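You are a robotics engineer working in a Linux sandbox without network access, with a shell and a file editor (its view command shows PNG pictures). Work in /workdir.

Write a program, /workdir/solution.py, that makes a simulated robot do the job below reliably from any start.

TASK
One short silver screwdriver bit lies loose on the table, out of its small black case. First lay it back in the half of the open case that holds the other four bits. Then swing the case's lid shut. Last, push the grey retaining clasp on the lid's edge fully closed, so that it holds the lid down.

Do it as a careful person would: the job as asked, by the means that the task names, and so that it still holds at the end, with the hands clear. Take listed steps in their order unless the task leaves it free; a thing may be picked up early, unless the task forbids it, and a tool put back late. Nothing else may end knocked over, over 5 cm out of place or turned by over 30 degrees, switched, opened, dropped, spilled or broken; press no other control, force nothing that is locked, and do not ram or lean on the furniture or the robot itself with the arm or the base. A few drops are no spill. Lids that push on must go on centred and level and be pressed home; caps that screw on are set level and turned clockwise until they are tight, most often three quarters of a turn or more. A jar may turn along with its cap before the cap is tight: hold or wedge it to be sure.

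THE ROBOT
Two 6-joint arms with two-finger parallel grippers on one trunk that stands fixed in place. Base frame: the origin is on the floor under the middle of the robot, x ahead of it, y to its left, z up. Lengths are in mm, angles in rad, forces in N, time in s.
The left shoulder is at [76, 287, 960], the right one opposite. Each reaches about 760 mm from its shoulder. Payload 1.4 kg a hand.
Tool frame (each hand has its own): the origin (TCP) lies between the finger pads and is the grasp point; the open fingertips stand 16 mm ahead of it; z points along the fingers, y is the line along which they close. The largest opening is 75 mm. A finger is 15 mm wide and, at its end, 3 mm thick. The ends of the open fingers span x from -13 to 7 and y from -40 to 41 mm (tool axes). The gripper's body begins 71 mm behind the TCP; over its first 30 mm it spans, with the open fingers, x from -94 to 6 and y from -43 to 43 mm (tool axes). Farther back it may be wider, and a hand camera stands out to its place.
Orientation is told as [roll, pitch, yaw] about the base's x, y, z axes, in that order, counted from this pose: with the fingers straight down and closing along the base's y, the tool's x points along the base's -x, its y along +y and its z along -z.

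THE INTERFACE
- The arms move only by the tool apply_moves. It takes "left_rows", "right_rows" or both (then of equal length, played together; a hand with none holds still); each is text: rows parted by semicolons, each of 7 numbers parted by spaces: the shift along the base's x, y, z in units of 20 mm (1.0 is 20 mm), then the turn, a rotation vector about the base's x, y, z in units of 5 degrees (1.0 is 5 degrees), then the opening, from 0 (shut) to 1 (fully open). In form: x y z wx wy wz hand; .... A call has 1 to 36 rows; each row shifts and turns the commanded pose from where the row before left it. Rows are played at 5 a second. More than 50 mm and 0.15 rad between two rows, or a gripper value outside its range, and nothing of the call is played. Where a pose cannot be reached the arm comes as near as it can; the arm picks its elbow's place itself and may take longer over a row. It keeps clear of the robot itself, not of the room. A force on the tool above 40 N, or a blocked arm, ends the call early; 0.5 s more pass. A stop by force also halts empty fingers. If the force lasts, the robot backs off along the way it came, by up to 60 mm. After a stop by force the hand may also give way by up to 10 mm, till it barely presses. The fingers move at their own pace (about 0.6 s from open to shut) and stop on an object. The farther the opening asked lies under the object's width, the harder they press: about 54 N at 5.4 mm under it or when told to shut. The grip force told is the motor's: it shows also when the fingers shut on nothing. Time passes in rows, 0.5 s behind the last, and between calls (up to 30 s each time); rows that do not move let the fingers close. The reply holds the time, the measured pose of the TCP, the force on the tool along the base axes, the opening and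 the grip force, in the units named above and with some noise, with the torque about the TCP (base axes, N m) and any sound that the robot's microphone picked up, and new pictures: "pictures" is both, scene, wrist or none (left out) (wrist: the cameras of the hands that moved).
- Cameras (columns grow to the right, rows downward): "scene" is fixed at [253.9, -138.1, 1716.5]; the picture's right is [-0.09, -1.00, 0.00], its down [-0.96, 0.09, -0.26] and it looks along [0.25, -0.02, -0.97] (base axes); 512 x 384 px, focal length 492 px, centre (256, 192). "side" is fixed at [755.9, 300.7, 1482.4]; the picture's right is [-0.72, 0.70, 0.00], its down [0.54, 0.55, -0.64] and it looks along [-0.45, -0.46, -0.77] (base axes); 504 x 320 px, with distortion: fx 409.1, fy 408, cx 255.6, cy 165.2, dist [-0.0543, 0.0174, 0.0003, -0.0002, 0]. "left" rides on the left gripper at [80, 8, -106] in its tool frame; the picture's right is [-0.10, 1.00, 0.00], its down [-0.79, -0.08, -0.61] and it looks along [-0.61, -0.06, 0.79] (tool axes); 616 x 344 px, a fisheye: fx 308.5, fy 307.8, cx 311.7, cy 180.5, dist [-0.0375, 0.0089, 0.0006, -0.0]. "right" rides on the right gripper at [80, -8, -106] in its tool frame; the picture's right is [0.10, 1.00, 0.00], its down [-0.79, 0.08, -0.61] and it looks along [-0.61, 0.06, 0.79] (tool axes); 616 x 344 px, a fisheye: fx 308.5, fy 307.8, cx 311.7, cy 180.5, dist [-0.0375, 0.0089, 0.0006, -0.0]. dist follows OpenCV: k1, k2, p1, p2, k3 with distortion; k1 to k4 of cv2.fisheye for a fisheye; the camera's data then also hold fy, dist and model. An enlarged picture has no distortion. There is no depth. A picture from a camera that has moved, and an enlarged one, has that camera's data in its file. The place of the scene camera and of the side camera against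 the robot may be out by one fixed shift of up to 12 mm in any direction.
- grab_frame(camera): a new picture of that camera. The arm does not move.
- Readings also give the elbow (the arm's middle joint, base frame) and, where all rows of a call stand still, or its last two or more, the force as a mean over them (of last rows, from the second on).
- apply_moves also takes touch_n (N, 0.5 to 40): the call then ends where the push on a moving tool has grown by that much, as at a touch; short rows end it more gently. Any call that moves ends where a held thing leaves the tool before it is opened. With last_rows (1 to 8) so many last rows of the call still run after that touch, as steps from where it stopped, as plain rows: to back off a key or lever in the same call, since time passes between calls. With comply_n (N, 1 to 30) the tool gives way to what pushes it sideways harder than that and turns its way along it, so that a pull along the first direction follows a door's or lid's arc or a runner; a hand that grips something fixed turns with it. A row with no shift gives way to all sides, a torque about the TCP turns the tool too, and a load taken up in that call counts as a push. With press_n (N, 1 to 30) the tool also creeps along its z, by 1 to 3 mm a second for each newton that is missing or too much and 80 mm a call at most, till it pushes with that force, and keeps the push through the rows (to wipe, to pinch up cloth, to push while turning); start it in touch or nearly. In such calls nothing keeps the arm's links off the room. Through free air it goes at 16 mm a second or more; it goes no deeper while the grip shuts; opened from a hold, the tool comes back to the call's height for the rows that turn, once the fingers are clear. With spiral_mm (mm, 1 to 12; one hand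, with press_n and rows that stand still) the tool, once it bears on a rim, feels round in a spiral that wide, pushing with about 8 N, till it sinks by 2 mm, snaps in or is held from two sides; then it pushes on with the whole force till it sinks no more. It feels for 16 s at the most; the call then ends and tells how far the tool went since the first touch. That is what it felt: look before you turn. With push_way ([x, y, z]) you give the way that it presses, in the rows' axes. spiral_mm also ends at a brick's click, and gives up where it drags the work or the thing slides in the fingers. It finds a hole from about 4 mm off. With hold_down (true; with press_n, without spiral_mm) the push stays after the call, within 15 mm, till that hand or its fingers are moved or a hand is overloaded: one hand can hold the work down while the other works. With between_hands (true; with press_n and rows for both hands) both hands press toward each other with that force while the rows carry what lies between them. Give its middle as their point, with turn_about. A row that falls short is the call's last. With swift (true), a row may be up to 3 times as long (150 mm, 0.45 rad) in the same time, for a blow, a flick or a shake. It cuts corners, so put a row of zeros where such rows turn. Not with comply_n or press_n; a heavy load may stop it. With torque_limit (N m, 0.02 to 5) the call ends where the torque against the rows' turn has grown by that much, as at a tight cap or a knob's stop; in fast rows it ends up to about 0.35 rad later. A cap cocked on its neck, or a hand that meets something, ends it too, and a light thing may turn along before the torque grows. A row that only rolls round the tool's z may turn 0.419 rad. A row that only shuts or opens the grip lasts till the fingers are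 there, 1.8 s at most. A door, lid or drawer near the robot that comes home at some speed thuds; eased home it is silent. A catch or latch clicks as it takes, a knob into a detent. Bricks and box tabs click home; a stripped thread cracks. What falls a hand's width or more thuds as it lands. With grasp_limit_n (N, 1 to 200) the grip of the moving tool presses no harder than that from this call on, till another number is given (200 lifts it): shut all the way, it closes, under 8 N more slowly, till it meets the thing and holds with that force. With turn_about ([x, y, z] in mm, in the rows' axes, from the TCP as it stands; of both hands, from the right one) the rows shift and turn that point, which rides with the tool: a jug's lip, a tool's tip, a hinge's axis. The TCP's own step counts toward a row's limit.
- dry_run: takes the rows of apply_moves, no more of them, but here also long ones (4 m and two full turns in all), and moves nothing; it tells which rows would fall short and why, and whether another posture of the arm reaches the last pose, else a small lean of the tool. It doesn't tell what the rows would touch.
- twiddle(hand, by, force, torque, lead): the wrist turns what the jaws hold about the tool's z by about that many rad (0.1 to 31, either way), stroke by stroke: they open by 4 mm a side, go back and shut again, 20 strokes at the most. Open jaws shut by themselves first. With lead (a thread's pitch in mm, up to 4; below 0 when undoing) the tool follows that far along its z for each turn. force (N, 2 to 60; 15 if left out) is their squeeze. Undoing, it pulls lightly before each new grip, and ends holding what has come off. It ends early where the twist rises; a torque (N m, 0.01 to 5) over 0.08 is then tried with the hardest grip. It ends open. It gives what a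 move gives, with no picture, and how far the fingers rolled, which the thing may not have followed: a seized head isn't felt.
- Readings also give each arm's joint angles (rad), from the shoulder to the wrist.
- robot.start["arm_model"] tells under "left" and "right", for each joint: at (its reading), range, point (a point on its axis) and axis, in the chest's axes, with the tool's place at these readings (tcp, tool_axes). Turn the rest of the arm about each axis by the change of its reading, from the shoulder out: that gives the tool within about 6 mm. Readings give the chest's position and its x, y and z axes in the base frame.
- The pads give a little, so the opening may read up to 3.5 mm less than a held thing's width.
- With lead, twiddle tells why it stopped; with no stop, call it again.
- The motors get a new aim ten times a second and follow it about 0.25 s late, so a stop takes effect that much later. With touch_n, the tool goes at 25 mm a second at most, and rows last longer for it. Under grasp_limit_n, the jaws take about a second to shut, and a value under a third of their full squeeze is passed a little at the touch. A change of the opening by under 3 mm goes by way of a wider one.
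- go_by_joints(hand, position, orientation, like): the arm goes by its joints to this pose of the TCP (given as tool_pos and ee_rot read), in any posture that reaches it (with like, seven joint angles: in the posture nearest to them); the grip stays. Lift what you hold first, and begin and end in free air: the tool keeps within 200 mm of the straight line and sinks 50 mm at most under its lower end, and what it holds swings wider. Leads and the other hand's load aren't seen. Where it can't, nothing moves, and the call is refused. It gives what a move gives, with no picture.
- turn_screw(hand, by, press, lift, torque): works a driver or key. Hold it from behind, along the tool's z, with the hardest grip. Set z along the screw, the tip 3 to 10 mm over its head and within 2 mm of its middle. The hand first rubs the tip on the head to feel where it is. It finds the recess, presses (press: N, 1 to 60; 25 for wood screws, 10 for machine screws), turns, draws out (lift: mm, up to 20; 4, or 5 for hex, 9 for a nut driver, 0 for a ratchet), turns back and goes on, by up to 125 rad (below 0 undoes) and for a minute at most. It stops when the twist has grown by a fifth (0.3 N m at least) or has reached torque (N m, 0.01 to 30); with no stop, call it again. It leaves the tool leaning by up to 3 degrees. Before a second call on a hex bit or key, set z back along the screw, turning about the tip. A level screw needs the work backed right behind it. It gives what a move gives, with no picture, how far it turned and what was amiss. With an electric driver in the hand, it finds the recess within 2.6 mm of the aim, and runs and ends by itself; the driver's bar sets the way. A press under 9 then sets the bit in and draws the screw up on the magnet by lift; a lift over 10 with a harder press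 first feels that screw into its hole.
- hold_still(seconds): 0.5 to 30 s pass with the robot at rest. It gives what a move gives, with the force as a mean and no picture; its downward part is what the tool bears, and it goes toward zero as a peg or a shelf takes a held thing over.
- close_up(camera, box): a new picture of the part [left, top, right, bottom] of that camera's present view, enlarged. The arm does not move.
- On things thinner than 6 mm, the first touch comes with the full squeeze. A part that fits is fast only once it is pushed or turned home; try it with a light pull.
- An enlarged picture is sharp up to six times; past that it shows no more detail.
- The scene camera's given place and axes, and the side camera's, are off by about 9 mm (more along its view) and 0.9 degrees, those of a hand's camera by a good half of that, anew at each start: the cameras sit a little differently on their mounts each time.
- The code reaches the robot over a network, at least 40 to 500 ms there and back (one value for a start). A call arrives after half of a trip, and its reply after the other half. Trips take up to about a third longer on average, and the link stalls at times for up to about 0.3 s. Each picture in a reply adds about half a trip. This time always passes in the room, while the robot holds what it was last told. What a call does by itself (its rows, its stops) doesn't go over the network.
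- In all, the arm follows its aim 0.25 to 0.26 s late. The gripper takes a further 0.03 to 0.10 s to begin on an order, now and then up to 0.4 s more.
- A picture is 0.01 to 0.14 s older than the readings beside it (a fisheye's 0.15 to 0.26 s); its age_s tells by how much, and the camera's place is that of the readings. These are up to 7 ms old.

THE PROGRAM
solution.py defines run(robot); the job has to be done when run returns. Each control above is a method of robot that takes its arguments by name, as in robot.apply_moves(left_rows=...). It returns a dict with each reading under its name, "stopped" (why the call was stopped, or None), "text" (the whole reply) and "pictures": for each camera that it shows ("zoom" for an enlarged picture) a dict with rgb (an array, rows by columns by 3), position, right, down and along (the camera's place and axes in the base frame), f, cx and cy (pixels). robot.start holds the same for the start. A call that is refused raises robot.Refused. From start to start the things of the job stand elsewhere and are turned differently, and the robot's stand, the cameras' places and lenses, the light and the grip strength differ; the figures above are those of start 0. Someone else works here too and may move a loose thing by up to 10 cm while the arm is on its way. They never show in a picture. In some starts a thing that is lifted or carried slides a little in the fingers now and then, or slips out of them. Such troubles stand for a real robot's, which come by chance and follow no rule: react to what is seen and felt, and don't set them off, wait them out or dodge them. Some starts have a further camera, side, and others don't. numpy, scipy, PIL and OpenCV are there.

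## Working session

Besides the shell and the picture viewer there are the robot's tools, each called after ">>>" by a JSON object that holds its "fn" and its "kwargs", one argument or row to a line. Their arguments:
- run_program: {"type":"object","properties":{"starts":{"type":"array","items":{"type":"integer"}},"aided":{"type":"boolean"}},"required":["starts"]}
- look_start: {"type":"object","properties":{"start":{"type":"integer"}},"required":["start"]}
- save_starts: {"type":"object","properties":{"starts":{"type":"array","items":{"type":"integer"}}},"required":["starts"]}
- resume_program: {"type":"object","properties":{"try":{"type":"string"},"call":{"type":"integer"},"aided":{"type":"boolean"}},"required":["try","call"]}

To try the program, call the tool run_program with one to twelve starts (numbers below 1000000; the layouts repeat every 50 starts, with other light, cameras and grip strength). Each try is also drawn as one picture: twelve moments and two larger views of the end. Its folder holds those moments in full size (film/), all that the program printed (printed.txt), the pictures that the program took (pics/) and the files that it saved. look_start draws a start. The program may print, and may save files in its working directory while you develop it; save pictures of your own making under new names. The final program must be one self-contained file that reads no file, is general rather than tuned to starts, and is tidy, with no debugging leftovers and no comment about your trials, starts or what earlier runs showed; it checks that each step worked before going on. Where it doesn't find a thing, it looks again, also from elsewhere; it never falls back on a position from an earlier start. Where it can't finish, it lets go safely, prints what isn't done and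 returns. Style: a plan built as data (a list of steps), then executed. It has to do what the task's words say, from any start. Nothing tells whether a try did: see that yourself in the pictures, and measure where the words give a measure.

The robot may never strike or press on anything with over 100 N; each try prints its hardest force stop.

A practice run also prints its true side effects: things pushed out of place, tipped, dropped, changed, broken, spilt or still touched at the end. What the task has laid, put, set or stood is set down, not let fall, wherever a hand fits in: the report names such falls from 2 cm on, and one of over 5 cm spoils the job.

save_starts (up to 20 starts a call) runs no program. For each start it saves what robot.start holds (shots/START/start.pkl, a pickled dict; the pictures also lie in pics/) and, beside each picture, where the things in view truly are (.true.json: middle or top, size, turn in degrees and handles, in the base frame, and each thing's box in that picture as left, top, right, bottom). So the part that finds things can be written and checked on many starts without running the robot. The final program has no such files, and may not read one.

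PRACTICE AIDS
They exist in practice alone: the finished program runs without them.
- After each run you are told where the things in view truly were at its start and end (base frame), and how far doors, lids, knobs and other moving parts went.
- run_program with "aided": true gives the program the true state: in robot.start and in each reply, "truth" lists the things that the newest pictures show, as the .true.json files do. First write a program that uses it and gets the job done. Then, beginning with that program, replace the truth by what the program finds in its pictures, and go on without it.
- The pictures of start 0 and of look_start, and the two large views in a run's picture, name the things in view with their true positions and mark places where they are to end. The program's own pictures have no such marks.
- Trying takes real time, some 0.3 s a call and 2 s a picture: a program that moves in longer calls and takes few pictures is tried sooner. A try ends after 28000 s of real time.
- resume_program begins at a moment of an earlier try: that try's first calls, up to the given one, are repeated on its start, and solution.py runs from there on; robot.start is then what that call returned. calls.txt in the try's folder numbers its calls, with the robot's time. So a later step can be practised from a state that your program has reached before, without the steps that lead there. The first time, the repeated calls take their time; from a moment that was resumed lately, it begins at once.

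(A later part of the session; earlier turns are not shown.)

```bash
cd /workdir && ls && cat mk.sh && wc -l src/*.py && cat src/a_geom.py
```

```text
__pycache__
dev
m.png
mk.sh
mont.py
pics
runs
shots
solution.py
src
start0
tab.py
#!/bin/bash
# mk.sh experiment.py : build a dev solution
cat src/[a-y]_*.py dev/wrap.py "$@" > solution.py && python3 -m py_compile solution.py
  132 src/a_geom.py
  328 src/b_vis.py
  256 src/c_arm.py
  493 src/d_job.py
 1209 total
"""Lay the loose bit in its case, swing the lid shut and push the clasp closed.

The arms' readings are off by millimetres and degrees, so every close move is aimed
by the hand's own camera: a model of the case is fitted to its outline in the picture,
and the camera is tied to the hand by the fingertips that it sees.

Case frame: origin on the table under the middle of the half with the bits, x along
the hinge, y toward the open lid, z up. Poses are 4 x 4 matrices; lengths are in mm.
"""
from collections import Counter, namedtuple
from functools import lru_cache
from itertools import product

import cv2
import numpy as np
from scipy import ndimage
from scipy.optimize import least_squares
from scipy.spatial.transform import Rotation

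TABLE_Z = 800.0
HINGE = np.array([0.0, 34.6, 17.7])
CLASP_PIVOT = np.array([0.0, 103.5, 15.0])      # with the lid open
SLOTS = (-30.0, -15.0, 0.0, 15.0, 30.0)         # x of the five slots
TOP_X, TOP_Y = np.arange(-85, 86), np.arange(-70, 141)
BIT_RADIUS = 3.2
SHAFT_TO_MIDDLE = 8.0                           # from the middle of the silver shaft to that of the bit
FULL_OPENING = 75.0
TIP = np.array([0.0, 0.0, 16.0])                # middle of the fingers' ends, tool frame
FINGERS_DOWN = np.diag([-1.0, 1.0, -1.0])
X, Y, Z = np.eye(3)


class Trouble(Exception):
    """A step did not work, or a thing was not found."""


# ---------------------------------------------------------------- geometry

def unit(v):
    return v / np.linalg.norm(v, axis=-1, keepdims=True)


def turn(rotvec):
    return Rotation.from_rotvec(rotvec).as_matrix()


def spin(axis, degrees):
    return turn(np.asarray(axis) * np.radians(degrees))


def rotvec_of(rot):
    return Rotation.from_matrix(rot).as_rotvec()


def pose(rot=np.eye(3), at=(0, 0, 0)):
    frame = np.eye(4)
    frame[:3, :3], frame[:3, 3] = rot, at
    return frame


def inverse(frame):
    return pose(frame[:3, :3].T, -frame[:3, :3].T @ frame[:3, 3])


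def apply(frame, points):
    return np.asarray(points, float) @ frame[:3, :3].T + frame[:3, 3]


def about(point, rot):
    return pose(rot, point - rot @ point)


def shifted(frame, shift):
    return pose(at=shift) @ frame


def heading(v):
    return np.degrees(np.arctan2(v[1], v[0]))


def angle_between(a, b):
    return np.degrees(np.linalg.norm(rotvec_of(a[:3, :3] @ b[:3, :3].T)))


def grid(xs, ys):
    return np.dstack([*np.meshgrid(xs, ys), np.zeros((len(ys), len(xs)))])


def prism(x0, x1, y0, y1, z0, z1, corner=0.0):
    """The vertices of a box, its upright edges rounded by `corner`."""
    cuts = ((corner, 0), (0.3 * corner, 0.3 * corner), (0, corner)) if corner else ((0, 0),)
    return np.array([(x + sx * a, y + sy * b, z)
                     for x, sx in ((x0, 1), (x1, -1)) for y, sy in ((y0, 1), (y1, -1))
                     for a, b in cuts for z in (z0, z1)], float)


def shell(y0, y1):
    """One half of the case, with its chamfered foot."""
    return np.r_[prism(-52.5, 52.5, y0, y1, 1.7, 17.6, 4.1), prism(-50.9, 50.9, y0 + 1.6, y1 - 1.6, 0, 0, 3.3)[::2]]


BASE, LID = shell(-33.0, 33.0), shell(36.3, 102.3)
CLASP = prism(-27, 27, 102.5, 123.5, 14.2, 15.8)
CATCH = prism(-15, 15, -37, -32, 8, 11.7)
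KNUCKLES = prism(-40, 40, 32, 37.2, 15.5, 20)
CAMERA_STALK = prism(0, 100, -20, 20, -135, -85)     # tool frame


def lid_frame(lid):
    return about(HINGE, spin(X, lid))


def clasp_frame(lid, clasp):
    return lid_frame(lid) @ about(CLASP_PIVOT, spin(X, clasp))


def case_solids(lid, clasp):
    """The case as convex solids, for these angles (degrees from open) of lid and clasp."""
    return [BASE, apply(lid_frame(lid), LID), apply(clasp_frame(lid, clasp), CLASP),
            CATCH, KNUCKLES]


def hand_solids(opening):
    """The fingers and the gripper's body as convex solids in the tool frame."""
    solids = [prism(-94, 12, -60, 60, -100, -62)]
    sections = ((16, -5, 5, 2.5), (-10, -22, 6, 7.5), (-62, -75, 8, 32))   # z, back, front, thickness
    for side in (-1, 1):
        for pair in (sections[:2], sections[1:]):
            solids.append(np.array([(x, side * (opening / 2 + y), z) for z, back, front, thick in pair
                                    for x in (back, front) for y in (0, thick)], float))
    return solids
```

```bash
cd /workdir && cat src/b_vis.py
```

```text
# ---------------------------------------------------------------- pictures

class View:
    """A picture with its camera, and its colours measured against the tan of the table.

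    On the table, `light` and `warm` are 1 and `pale` is 0. `warm` is low on dark grey;
    `pale` is 1 on any grey, and `silver` on bright grey alone. `free` is 0 where the
    robot's own hands are seen.
    """

    def __init__(self, picture, place=None):
        axes = np.array([picture['right'], picture['down'], picture['along']], float).T
        self.place = pose(Rotation.from_matrix(axes).as_matrix(), picture['position'])
        if place is not None:
            self.place = place
        self.focal = np.array([picture['f'], picture.get('fy', picture['f'])])
        self.centre = np.array([picture['cx'], picture['cy']]) - 0.5
        self.model, self.dist = picture.get('model'), picture.get('dist')
        self.rgb = picture['rgb'].astype(np.float32)
        self.size = np.array(self.rgb.shape[1::-1])
        red, green, blue = self.rgb.transpose(2, 0, 1)
        tan = (red - blue) * (green > 0.68 * red)
        table = np.median(self.rgb[tan >= 0.6 * max(np.percentile(tan, 92), 0)], 0) + 1
        red, self.light, blue = (self.rgb / table).transpose(2, 0, 1)
        self.warm = (red - 0.53 * blue) / 0.47
        self.pale = np.clip((blue - red) / (0.19 * (blue + red) + 0.05), -0.5, 1.2)
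        self.odd = np.minimum(np.hypot(self.pale, 8 * (red - self.light) / (red + self.light + 0.2)), 1.2)
        self.silver = self.pale.clip(0, 1) * self.light.clip(0, 1.2)
        self.free = np.ones(red.shape, np.float32)

    def _stretch(self, r):
        terms = self.dist if self.model == 'fisheye' else self.dist[:2]
        return 1 + sum(k * r ** (2 * i + 2) for i, k in enumerate(terms))

    def pixels(self, points):
        local = apply(inverse(self.place), points)
        flat = local[..., :2] / np.maximum(local[..., 2:], 1e-3)
        if self.model:
            r = np.maximum(np.linalg.norm(flat, axis=-1, keepdims=True), 1e-9)
            bent = np.arctan(r) if self.model == 'fisheye' else np.minimum(r, 1.2)
            flat = flat * (bent / r if self.model == 'fisheye' else 1) * self._stretch(bent)
        return flat * self.focal + self.centre

    def rays(self, pixels):
        flat = (np.asarray(pixels, float) - self.centre) / self.focal
        if self.model:
            r = bent = np.maximum(np.linalg.norm(flat, axis=-1, keepdims=True), 1e-9)
            for _ in range(6):
                bent = r / self._stretch(bent)
            flat = flat / r * (np.tan(np.minimum(bent, 1.5)) if self.model == 'fisheye' else bent)
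        return unit(np.concatenate([flat, np.ones_like(flat[..., :1])], -1)) @ self.place[:3, :3].T

    def sample(self, image, pixels, outside=0.0):
        return ndimage.map_coordinates(image, [pixels[..., 1], pixels[..., 0]], order=1, cval=outside)

    def redraw(self, image, frame, xs, ys):
        """The image on the plane z = 0 of a frame, with a column for each x and a row for each y."""
        return self.sample(image, self.pixels(apply(frame, grid(xs, ys))))

    def paint(self, solids, frame, shrink=1):
        """The picture of these solids as a mask."""
        mask = np.zeros(self.size[::-1] // shrink, np.uint8)
        for solid in solids:
            spots = np.clip((self.pixels(apply(frame, solid)) + 0.5) / shrink - 0.5, -5000, 5000)
            cv2.fillConvexPoly(mask, cv2.convexHull(np.round(spots).astype(np.int32)), 1)
        return mask

    def hide(self, solids, frame, margin):
        """Leave these solids, with a margin in mm around them, out of every search."""
        grow = margin * self.focal[0] / np.linalg.norm(frame[:3, 3] - self.place[:3, 3])
        self.free *= cv2.distanceTransform(1 - self.paint(solids, frame), cv2.DIST_L2, 3) > grow


def outline(view, solids, frame):
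    """Spots on the solids' common outline, each as (solid, vertex, next vertex, fraction)."""
    to_camera = inverse(view.place) @ frame
    depth = np.linalg.norm(to_camera[:3, 3])
    local = [apply(to_camera, solid) for solid in solids]
    flats = [(depth * v[:, :2] / np.maximum(v[:, 2:], 1)).astype(np.float32) for v in local]
    hulls = [cv2.convexHull(flat, returnPoints=False)[:, 0] for flat in flats]
    spots = []
    for k, hull in enumerate(hulls):
        for i, j in zip(hull, np.roll(hull, -1)):
            count = int(np.linalg.norm(flats[k][i] - flats[k][j]) / 1.8)
            if count >= 2:
                spots += [(k, i, j, (n + 0.5) / count) for n in range(count)]
    spots = np.array(spots)
    points = spot_points(local, spots)[0]
    flat = depth * points[:, :2] / np.maximum(points[:, 2:], 1)
    keep = np.ones(len(spots), bool)
    for k, hull in enumerate(hulls):
        corners = flats[k][hull]
        along = unit(np.roll(corners, -1, 0) - corners)
        beyond = ((flat[:, None] - corners) * np.c_[along[:, 1], -along[:, 0]]).sum(-1).max(1)
        keep &= (spots[:, 0] == k) | (beyond > 2.0)
    return spots[keep]


def spot_points(solids, spots):
    """Where the spots of an outline lie, and the directions of their edges."""
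    first = np.cumsum([0] + [len(solid) for solid in solids])[spots[:, 0].astype(int)]
    vertices = np.concatenate(solids)
    a, b = vertices[first + spots[:, 1].astype(int)], vertices[first + spots[:, 2].astype(int)]
    return a + (b - a) * spots[:, 3:], unit(b - a)


def find_edges(view, solids, frame, reach):
    """For each visible spot of the outline, the step from grey to table within `reach` pixels."""
    spots = outline(view, solids, frame)
    points, directions = spot_points(solids, spots)
    at = view.pixels(apply(frame, points))
    along = unit(view.pixels(apply(frame, points + 0.1 * directions)) - at)
    out = np.c_[along[:, 1], -along[:, 0]]
    seen = view.sample(view.free, at) > 0.99
    spots, at, along, out = spots[seen], at[seen], along[seen], out[seen]
    steps = np.arange(-reach - 5, reach + 5.1, 0.5)
    line = at[:, None] + steps[:, None] * out[:, None]
    profile = np.mean([view.sample(view.warm, line + k * along[:, None], np.nan) for k in (-1.5, 0, 1.5)], 0)
    slope = 2 * ndimage.gaussian_filter1d(profile, 2, axis=1, order=1)[:, 10:-10]
    inside, outside = profile[:, 2:-18], profile[:, 18:-2]
    score = np.nan_to_num(slope) * (inside < 0.45) * (outside > np.maximum(0.22, 1.6 * inside))
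    rows, best = np.arange(len(at)), np.clip(score.argmax(1), 1, score.shape[1] - 2)
    before, peak, after = (np.nan_to_num(slope[rows, best + k]) for k in (-1, 0, 1))
    offset = steps[10 + best] + 0.5 * np.clip(0.5 * (before - after) / (before - 2 * peak + after - 1e-9), -1, 1)
    return spots, at + offset[:, None] * out, out, score[rows, best] > 0.025, offset


class Fit:
    """The case as fitted to one picture. `score` is the share of its outline that was met."""

    def __init__(self, frame, lid, clasp, score=0.0, count=0):
        self.frame, self.lid, self.clasp, self.score, self.count = frame, lid, clasp, score, count

    def solids(self):
        return case_solids(self.lid, self.clasp)


def refine_case(view, fit, reaches):
    """Pull the model's outline onto the edges in the picture. A lid that lies open or shut stays so."""
    start, middle = fit, np.array([0, 30.0, 10])
    scale = view.focal[0] / np.linalg.norm(apply(fit.frame, middle) - view.place[:3, 3])
    free_lid = fit.lid not in (0, 180)
    tilt = 5 if fit.lid > 160 else 1        # the outline of the shut case tells little of its tilt
    weights = np.array([tilt, tilt, 0.1, 0.03, 0.03, 0.03, 0.02, 0.02])

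    def varied(x):
        return Fit(start.frame @ shifted(about(middle, turn(np.radians(x[:3]))), x[3:6]),
                   start.lid + x[6] * free_lid, start.clasp + x[7])

    def misses(x):
        trial = varied(x)
        points = apply(trial.frame, spot_points(trial.solids(), spots[found])[0])
        off = ((view.pixels(points) - edges[found]) * out[found]).sum(1)
        return np.r_[off * np.sqrt(trust), x * weights]

    x = np.zeros(8)
    for reach in reaches:
        spots, edges, out, found, offset = find_edges(view, fit.solids(), fit.frame, reach)
        if found.sum() < 25:
            return Fit(fit.frame, fit.lid, fit.clasp)
        for _ in range(3):
            trust = 1 / (1 + (offset[found] / (0.25 * reach)) ** 2)
            x = least_squares(misses, x, method='lm', max_nfev=40).x
            offset[found] = misses(x)[:-8] / np.sqrt(trust)
        fit = varied(x)
    _, _, _, found, offset = find_edges(view, fit.solids(), fit.frame, 3)
    met = found & (np.abs(offset) < max(1.0, 0.5 * scale))
    fit.score, fit.count = met.sum() / max(len(met), 1), met.sum()
    return fit


def align_case(view, fit, shrink=4, slack=45):
    """Slide, scale and turn the model's silhouette to where the picture is greyest."""
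    grey = cv2.resize((1 - 2 * np.clip(view.warm, 0, 1)) * view.free, tuple(view.size // shrink),
                      interpolation=cv2.INTER_AREA)
    grey = np.pad(grey.astype(np.float32), slack)
    middle = np.mean([solid.mean(0) for solid in fit.solids()[:2]], 0)
    eye, band = view.place[:3, 3], np.ones((7, 7), np.uint8)
    best = (-np.inf,)
    for yaw in (-8, -4, 0, 4, 8):
        for stretch in (-0.08, 0, 0.08):
            frame = shifted(fit.frame @ about(middle, spin(Z, yaw)), stretch * (apply(fit.frame, middle) - eye))
            mask = view.paint(fit.solids(), frame, shrink)
            template = (2.0 * mask - cv2.dilate(mask, band) - 0.8 * cv2.erode(mask, band)).astype(np.float32)
            match = cv2.matchTemplate(grey, template, cv2.TM_CCORR) / (np.abs(template).sum() + 1)
            _, value, _, corner = cv2.minMaxLoc(match)
            if value > best[0]:
                best = (value, frame, (np.array(corner) - slack) * shrink)
    _, frame, slide = best
    centre = apply(frame, middle)
    ray = view.rays(view.pixels(centre) + slide)
    return Fit(shifted(frame, eye + ray * np.linalg.norm(centre - eye) - centre), fit.lid, fit.clasp)


def best_fit(view, guesses):
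    """Fit the case near each guess, and search wider if it is near none."""
    def merit(fit):
        return fit.score * min(fit.count, 120)

    fits = [refine_case(view, guess, (12, 8, 5, 3)) for guess in guesses]
    if max(fits, key=merit).score < 0.85:
        fits += [refine_case(view, align_case(view, guess), (16, 12, 8, 5, 3, 3)) for guess in guesses]
    return max(fits, key=merit)


def finger_apex(view, guess, body):
    """The pixel of a finger's far end. `body` is a mask of about where that finger is."""
    labels, _ = ndimage.label(ndimage.gaussian_filter(view.warm, 0.7) < 0.55)
    per_mm = view.focal[0] / 143
    rows, cols = np.indices(labels.shape)
    near = (np.hypot(cols - guess[0], rows - guess[1]) < 18 * per_mm) & (labels > 0)
    if (near & body).sum() < 20:
        return None
    rows, cols = np.nonzero(near & (labels == np.bincount(labels[near & body]).argmax()))
    top = rows.min()
    cap, shoulder = rows <= top + 1.5 * per_mm, np.abs(rows - top - 5 * per_mm) <= 0.5
    if not shoulder.any() or not 3.5 < np.ptp(cols[shoulder]) / per_mm < 10:
        return None
    return np.array([cols[cap].mean(), rows[cap].mean()])


def search(view, plane, reach, step, yaws, rate):
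    """Redraw the picture on a plane, and find the place within `reach` and the yaw that `rate` likes best.

    `rate` is given mean(channel, x0, x1, y0, y1, default): the mean over a box round each place.
    """
    count = 2 * int((reach + 36) / step) + 1
    axis = (np.arange(count) - count // 2) * step
    spots = view.pixels(apply(plane, grid(axis, axis)))
    fine = np.linalg.norm(spots[count // 2, count // 2] - spots[count // 2, count // 2 + 1])
    layers = {name: cv2.remap(cv2.GaussianBlur(getattr(view, name) * view.free, (0, 0), 0.4 * fine),
                              spots.astype(np.float32), None, cv2.INTER_LINEAR)
              for name in ('warm', 'pale', 'light', 'odd', 'free')}
    pad = int(130 / step)
    best = (-np.inf, plane)
    for yaw in yaws:
        rotation = cv2.getRotationMatrix2D((count // 2, count // 2), yaw, 1)
        sums = {name: np.pad(cv2.integral(cv2.warpAffine(layer, rotation, (count, count)), sdepth=cv2.CV_32F),
                             pad, mode='edge') for name, layer in layers.items()}

        def mean(channel, x0, x1, y0, y1, default):
            c0, c1, r0, r1 = (pad + int(np.floor(v / step + 1)) for v in (x0, x1, y0, y1))
            total, seen = (s[r1:r1 + count, c1:c1 + count] - s[r0:r0 + count, c1:c1 + count]
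                           - s[r1:r1 + count, c0:c0 + count] + s[r0:r0 + count, c0:c0 + count]
                           for s in (sums[channel], sums['free']))
            return np.where(seen > 0.4 * (c1 - c0) * (r1 - r0), total / np.maximum(seen, 0.1), np.float32(default))

        score = cv2.GaussianBlur(rate(mean), (0, 0), 0.8) - 9 * (np.hypot(axis, axis[:, None]) > reach)
        row, col = np.unravel_index(score.argmax(), score.shape)
        if score[row, col] > best[0]:
            best = (score[row, col], plane @ pose(spin(Z, yaw)) @ pose(at=(axis[col], axis[row], 0)))
    return best


def rate_bit(mean):
    """A pale shaft and then a dark tip along +x, with bare table all round them."""
    sides = (-25, 25, 6.5, 10), (-25, 25, -10, -6.5), (-35, -30, -5, 5), (30, 35, -5, 5)
    clutter = np.max([mean('odd', *box, 0.2) for box in sides], 0) - 0.08
    ground = np.min([mean('light', *box, 0.85) for box in sides[:2] + sides[3:]], 0)
    shaft = np.minimum(mean('pale', -25, -8, -3, 3, 0), mean('pale', -8, 9, -3, 3, 0)) - clutter
    tip = 1 - mean('light', 9, 24, -2, 2, 1) / np.maximum(ground, 0.3)
    return np.minimum(shaft, tip) + 0.4 * (shaft + tip) - 0.15 * mean('pale', -30, -25, -3, 3, 0) - clutter


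def rate_bar(mean):
    """The bit from close by, where its sides mirror the table: a narrow grey bar."""
    def grey(*box):
        return 0.5 * mean('pale', *box, 0.0).clip(0, 1) - mean('warm', *box, 0.65)

    bar = sum(grey(x, x + 10, -1.5, 1.5) for x in range(-25, 25, 10)) / 5
    sides = np.maximum(grey(-25, 25, 3, 5.5), grey(-25, 25, -5.5, -3))
    ends = grey(19, 25, -1.5, 1.5) - grey(25, 31, -1.5, 1.5) + grey(-25, -19, -1.5, 1.5) - grey(-31, -25, -1.5, 1.5)
    return 0.6 * (bar - sides) + 0.2 * ends


def rate_case(far):
    """A dark slab that reaches from the front wall to y = `far`, with bare table round it."""
    def rate(mean):
        inside = np.max([mean('warm', x, x + 22, y, y + 20, 1) for x in (-46, 24) for y in (-27, far - 26)], 0)
        sides = (-72, -62, -33, far), (62, 72, -33, far), (-52, 52, -56, -44), (-52, 52, far + 10, far + 22)
        around = np.array([mean('warm', *box, 0.6).clip(0, 1) for box in sides])
        bits = mean('light', -36, 36, -14, 14, 0) - mean('light', -36, 36, far - 47, far - 19, 0)
        edge = mean('warm', -52, 52, -33, far, 1)
        return (around.min(0) + around.mean(0) - np.abs(inside) - edge) / 2 + 0.3 * bits.clip(-0.3, 0.3)
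    return rate


def shaft_middle(view, line):
    """Where along the x of this frame the bit's shaft has its middle, and how clearly its ends show."""
    xs = np.arange(-40, 40.1, 0.25)
    profile = view.redraw(view.silver, line, xs, np.arange(-1.5, 1.6, 0.25)).mean(0)
    rise = np.convolve(profile, np.r_[np.ones(10), 0, -np.ones(10)] / 10, 'same')
    rise[:10] = rise[-10:] = 0
    length = xs - xs[:, None]
    clearness = np.sqrt(np.outer(rise.clip(0), -rise.clip(None, 0))) * (np.abs(length - 35) < 3.6)
    first, last = np.unravel_index(clearness.argmax(), clearness.shape)
    return (xs[first] + xs[last]) / 2, clearness.max()


def top_view(view, frame):
    """How silvery the open case and its surroundings are, redrawn from above on TOP_X and TOP_Y."""
    return view.redraw(cv2.GaussianBlur(view.silver * view.free, (0, 0), 1), frame @ pose(at=10 * Z), TOP_X, TOP_Y)


def emptiest_slot(top):
    return min(SLOTS, key=lambda x: top[np.ix_(np.abs(TOP_Y) < 12, np.abs(TOP_X - x) < 5)].mean())


def new_shaft(before, top):
    """The shaft that a top view shows and an earlier one did not, as a pose in the case frame, or None."""
    change = (top - cv2.dilate(before, np.ones((9, 5)))).clip(0)
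    best, found = 0.15, None
    for yaw in range(0, 180, 3):
        along, across, _ = np.abs(grid(*[np.arange(-20, 21)] * 2) @ spin(Z, yaw)).transpose(2, 0, 1)
        bar = (17.5 - along).clip(0, 1) * (2.5 - across).clip(0, 1)
        score = cv2.filter2D(change, -1, bar / bar.sum(), borderType=cv2.BORDER_CONSTANT)
        row, col = np.unravel_index(score.argmax(), score.shape)
        if score[row, col] > best:
            best, found = score[row, col], pose(spin(Z, yaw), (TOP_X[col], TOP_Y[row], 0))
    print('  new shaft %.2f' % best, None if found is None else (found[:2, 3], round(heading(found[:3, 0]))))  #dbg
    return found


def on_table(view, point):
    """The point of the table that is seen in the same direction."""
    eye = view.place[:3, 3]
    return eye + (point - eye) * (TABLE_Z - eye[2]) / (point[2] - eye[2])
```

```bash
cd /workdir && cat src/c_arm.py
```

```text
# ---------------------------------------------------------------- arms

class Arm:
    """One arm: its kinematics, its moves and its hand camera."""

    FRICTION = np.array([3, 12, 9.5, 6, 1.5, 4]) / 1000    # how far each joint trails its aim, rad
    ROOMY = 22, np.array([0.2, 0.1, 0.25, 0.03, 0.2, 0.2])  # reach (mm) and joint travel (rad) that plans leave
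    TIGHT = 12, np.array([0.05, 0.05, 0.25, 0.03, 0.05, 0.05])  # and that moves leave

    def __init__(self, robot, side):
        self.robot, self.side = robot, side
        self.handy = 45 if side == 'right' else -45     # the yaw at which its wrist has most room
        model = robot.start['arm_model'][side]
        chest = pose(np.array(robot.start['chest axes']).T, robot.start['chest position'])
        self.real = np.linalg.norm(model['axis'], axis=1) > 0.5
        self.zero, self.range = np.array(model['at'])[self.real], np.array(model['range'])[self.real]
        self.pivots = apply(chest, model['point'])[self.real]
        self.axes = unit(np.array(model['axis'])[self.real] @ chest[:3, :3].T)
        self.tool = chest @ pose(Rotation.from_matrix(np.array(model['tool_axes']).T).as_matrix(), model['tcp'])
        self.lag = np.zeros(6)      # the joints' aims less their readings
        self.skew = np.eye(3)       # the hand's true orientation against the one that is read
        self.heard = ''
        self.case = None            # where this arm's readings put the case
        self.grip = FULL_OPENING
        self.read(robot.start)
        self.picture = robot.start['pictures'][side]
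        self.mount = inverse(self.pose) @ View(self.picture).place
        self.calibrated = False

    def read(self, reply):
        rot = Rotation.from_euler('xyz', reply[self.side + '_ee_rot']).as_matrix() @ FINGERS_DOWN
        self.pose = skewed(pose(rot, reply[self.side + '_tool_pos']), self.skew)
        self.opening = reply[self.side + '_opening']
        self.force = np.array(reply[self.side + '_contact_force'])
        self.joints = self.solve(self.pose, np.array(reply[self.side + '_joint angles'])[self.real])[0]

    @property
    def tip(self):
        return apply(self.pose, TIP)

    def forward(self, joints):
        """The tool's pose as it would be read, and the Jacobian."""
        frame, pivots, axes = np.eye(4), [], []
        turns = turn(self.axes * (joints - self.zero)[:, None])
        for pivot, axis, rot in zip(self.pivots, self.axes, turns):
            pivots.append(apply(frame, pivot))
            axes.append(frame[:3, :3] @ axis)
            frame = frame @ about(pivot, rot)
        frame = frame @ self.tool
        return frame, np.vstack([np.cross(axes, frame[:3, 3] - pivots).T, np.transpose(axes)])

    def solve(self, target, joints=None):
        """The joint angles nearest to this pose, and by how much they miss it."""
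        joints, target = self.zero if joints is None else joints, skewed(target, self.skew.T)
        weight = np.array([1, 1, 1, 200, 200, 200.0])
        for _ in range(25):
            frame, jacobian = self.forward(joints)
            miss, jacobian = step_between(frame, target) * weight, jacobian * weight[:, None]
            if np.linalg.norm(miss) < 0.02:
                break
            change = jacobian.T @ np.linalg.solve(jacobian @ jacobian.T + 9 * np.eye(6), miss)
            joints = np.clip(joints + change / max(1, 2.5 * np.abs(change).max()), *self.range.T)
        return joints, np.linalg.norm(miss)

    def outward(self, target):
        return unit((apply(target, (-44, 0, -180)) - self.pivots[0]) * (1, 1, 0))

    def reaches(self, target, margins=ROOMY):
        """Whether this pose is reached with some reach to spare and the joints clear of their ends."""
        spare, clearance = margins
        joints, miss = self.solve(shifted(target, spare * (self.outward(target) + 0.5 * Z)))
        room = np.minimum(joints - self.range[:, 0], self.range[:, 1] - joints)
        return miss < 0.5 and (room > clearance).all()

    def within_reach(self, target):
        """The pose itself, or else with the fingers leaning outward as little as it takes to reach it."""
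        axis, point = np.cross(self.outward(target), Z), apply(target, TIP)
        for lean in (*range(12), *range(12, 41, 2)):
            leaning = about(point, spin(axis, lean)) @ target
            if self.reaches(leaning, self.TIGHT):
                return leaning
        raise Trouble(f'the {self.side} arm cannot reach that far')

    def play(self, steps):
        """Send steps (shift, rotation vector) as rows; returns why the call was stopped, if it was."""
        rows = [' '.join(f'{v:.5f}' for v in (*step[:3] / 20, *np.degrees(step[3:]) / 5, self.grip / FULL_OPENING))
                for step in steps]
        for first in range(0, len(rows), 36):
            reply = self.robot.apply_moves(**{self.side + '_rows': ';'.join(rows[first:first + 36])})
            self.read(reply)
            self.heard += ''.join(line for line in reply['text'].splitlines() if line.startswith('heard'))
            if reply['stopped']:
                return reply['stopped']
        return None

    def follow(self, path, pressing=False):
        """Go through these poses, a row each, leading every joint by its friction.

        What is left at the end counts as sag and is made up for, unless the hand is pressing.
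        """
        joints, steps = self.joints, []
        aim = moved(skewed(self.pose, self.skew.T), self.forward(joints)[1] @ self.lag)
        for target in map(self.within_reach, path):
            there = self.solve(target, joints)[0]
            moving = np.abs(there - joints) > 0.0015
            way = np.sign(there - joints)
            lead = np.clip(0.5 * (self.FRICTION + way * self.lag), self.FRICTION, 1.35 * self.FRICTION)
            self.lag = np.where(moving, way * lead, np.clip(self.lag, -1.7 * self.FRICTION, 1.7 * self.FRICTION))
            joints = np.where(moving, there, joints)
            next_aim = moved(skewed(target, self.skew.T), self.forward(there)[1] @ self.lag)
            steps += split(step_between(aim, next_aim))
            aim = next_aim
        stopped = self.play(steps)
        self.lag += there - self.joints
        if not pressing:
            self.lag = np.clip(self.lag, -1.7 * self.FRICTION, 1.7 * self.FRICTION)
        if stopped:
            self.lag[:] = 0
            raise Trouble(f'the {self.side} arm was stopped: {stopped}')

    def line(self, target, step):
        """Poses from here to the target: straight for the fingertips, or by the joints for a wide turn."""
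        target = self.within_reach(target)
        first, last = self.joints, self.solve(target)[0]
        end, angle = apply(target, TIP), angle_between(self.pose, target)
        count = int(max(np.linalg.norm(end - self.tip) / step, np.abs(last - first)[[0, 3, 4, 5]].sum() / 0.11)) + 1
        path = []
        for share in np.arange(1, count) / count:
            point = self.tip + share * (end - self.tip)
            rot = turn(share * step_between(self.pose, target)[3:]) @ self.pose[:3, :3]
            if angle > 20:
                frame = skewed(self.forward(first + share * (last - first))[0], self.skew)
                rot, point[:2] = frame[:3, :3], apply(frame, TIP)[:2]
            path.append(tip_at(point, rot))
        return path + [target]

    def move(self, target, step=30, pressing=False):
        self.follow(self.line(target, step), pressing)

    def rise(self, height, step=15):
        """Go straight up till the fingertips are at least this high over the table."""
        if self.tip[2] < TABLE_Z + height - 3:
            self.move(shifted(self.pose, (TABLE_Z + height - self.tip[2]) * Z), step)

    def miss(self, target):
        return np.linalg.norm(self.tip - apply(target, TIP)) + 0.4 * angle_between(self.pose, self.within_reach(target))

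    def settle(self, target, within=1.4, step=20):
        """Move, and then work off what friction and sag have left."""
        for _ in range(6):
            self.move(target, step)
            if self.miss(target) < within:
                return

    def touch_down(self, expected):
        """Lower the fingers till they rest lightly on what is under them, at about the expected height."""
        above, stalls = self.pose, 0
        for _ in range(10):
            height = self.tip[2]
            if height < expected - 16:
                break
            self.move(shifted(above, (height - 9 - apply(above, TIP)[2]) * Z), 3, pressing=True)
            print('    touch', self.tip, self.force)  #dbg
            stalls = stalls + 1 if height - self.tip[2] < 5 else 0
            if stalls and height - self.tip[2] < 2.5 * stalls - 1.5:
                return
        raise Trouble(f'the {self.side} fingers met nothing under them')

    def set_grip(self, opening):
        self.grip = opening
        self.play([np.zeros(6)] * 3)

    def at_case(self, point, rot, opening=0):
        """The pose with the lower finger's end at this point of the case, as this hand has seen it."""
        rot = self.case.frame[:3, :3] @ rot
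        return tip_at(apply(self.case.frame, point) + rot[:, 1] * np.sign(rot[2, 1]) * opening / 2, rot)

    def adopt(self, fit):
        """Take over a fit of the case. The case lies flat, so its tilt in the fit is the hand's own skew."""
        twist = about(self.tip, self.case.frame[:3, :3] @ fit.frame[:3, :3].T)
        if angle_between(twist, pose(self.skew.T)) > 10:
            raise Trouble(f'the {self.side} hand sees the case turned')
        self.case = Fit(twist @ fit.frame, fit.lid, fit.clasp)
        self.pose, self.skew = twist @ self.pose, twist[:3, :3] @ self.skew

    def look(self, points=None):
        """A picture from the hand, enlarged round these points if any, with the hand itself hidden."""
        if points is None:
            picture = self.robot.grab_frame(camera=self.side)['pictures'][self.side]
        else:
            picture = enlarge(self.robot, self.side, View(self.picture, self.pose @ self.mount), points)
        view = View(picture, self.pose @ self.mount)
        view.hide(hand_solids(self.opening), self.pose, 2.5)
        return view

    def calibrate(self):
        """Correct the camera's place on the hand by where it sees the open fingertips."""
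        apexes = np.array([[6.0, side * (self.opening / 2 + 1.3), 11.6] for side in (-1, 1)])
        view = self.look(apply(self.pose, prism(-12, 18, -self.opening / 2 - 18, self.opening / 2 + 18, -8, 24)))
        view.place = self.mount
        body = view.paint(hand_solids(self.opening), np.eye(4)) > 0
        seen = [finger_apex(view, view.pixels(apex), body) for apex in apexes]
        if seen[0] is None or seen[1] is None:
            return False
        rays = view.rays(np.array(seen))
        rays /= (rays @ unit(self.mount[:3, 2] * [1, 0, 1]))[:, None]
        across = rays[1] - rays[0]
        eye = apexes.mean(0) - rays.mean(0) * (apexes[1, 1] - apexes[0, 1]) / np.linalg.norm(across)
        if np.linalg.norm(eye - self.mount[:3, 3]) > 22 or unit(across)[1] < np.cos(np.radians(3)):
            return False
        self.mount, self.calibrated = pose(self.mount[:3, :3], eye), True
        return True


def step_between(a, b):
    return np.r_[b[:3, 3] - a[:3, 3], rotvec_of(b[:3, :3] @ a[:3, :3].T)]


def split(step):
    """A step as so many equal rows as keep within a row's limits."""
    count = int(max(np.linalg.norm(step[:3]) / 48, np.linalg.norm(step[3:]) / 0.145)) + 1
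    return [step / count] * count


def moved(frame, step):
    return pose(turn(step[3:]) @ frame[:3, :3], frame[:3, 3] + step[:3])


def skewed(frame, rot):
    """A tool pose turned about its fingertips."""
    return about(apply(frame, TIP), rot) @ frame


def tip_at(point, rot):
    """The tool pose with this orientation that has the fingertips at this point."""
    return pose(rot, np.asarray(point) - rot @ TIP)


def facing(yaw, lean=0.0, toward=0.0):
    """Fingers down and turned by `yaw`, then pointing by `lean` toward the heading `toward`."""
    return spin(spin(Z, toward) @ -Y, lean) @ spin(Z, yaw) @ FINGERS_DOWN


def rolled(yaw, pitch, roll):
    """Fingers down at this yaw, pitched away from the hand's camera, then rolled about a held bit."""
    return spin(spin(Z, yaw) @ X, roll) @ facing(yaw, pitch, yaw)


def enlarge(robot, camera, view, points):
    """An enlarged picture of the part of `view` that holds these points."""
    spots = view.pixels(points)
    low = np.clip(spots.min(0), 0, view.size - 24).astype(int)
    high = np.clip(spots.max(0), low + 24, view.size).astype(int)
    return robot.close_up(camera=camera, box=[*low.tolist(), *high.tolist()])['pictures']['zoom']
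```

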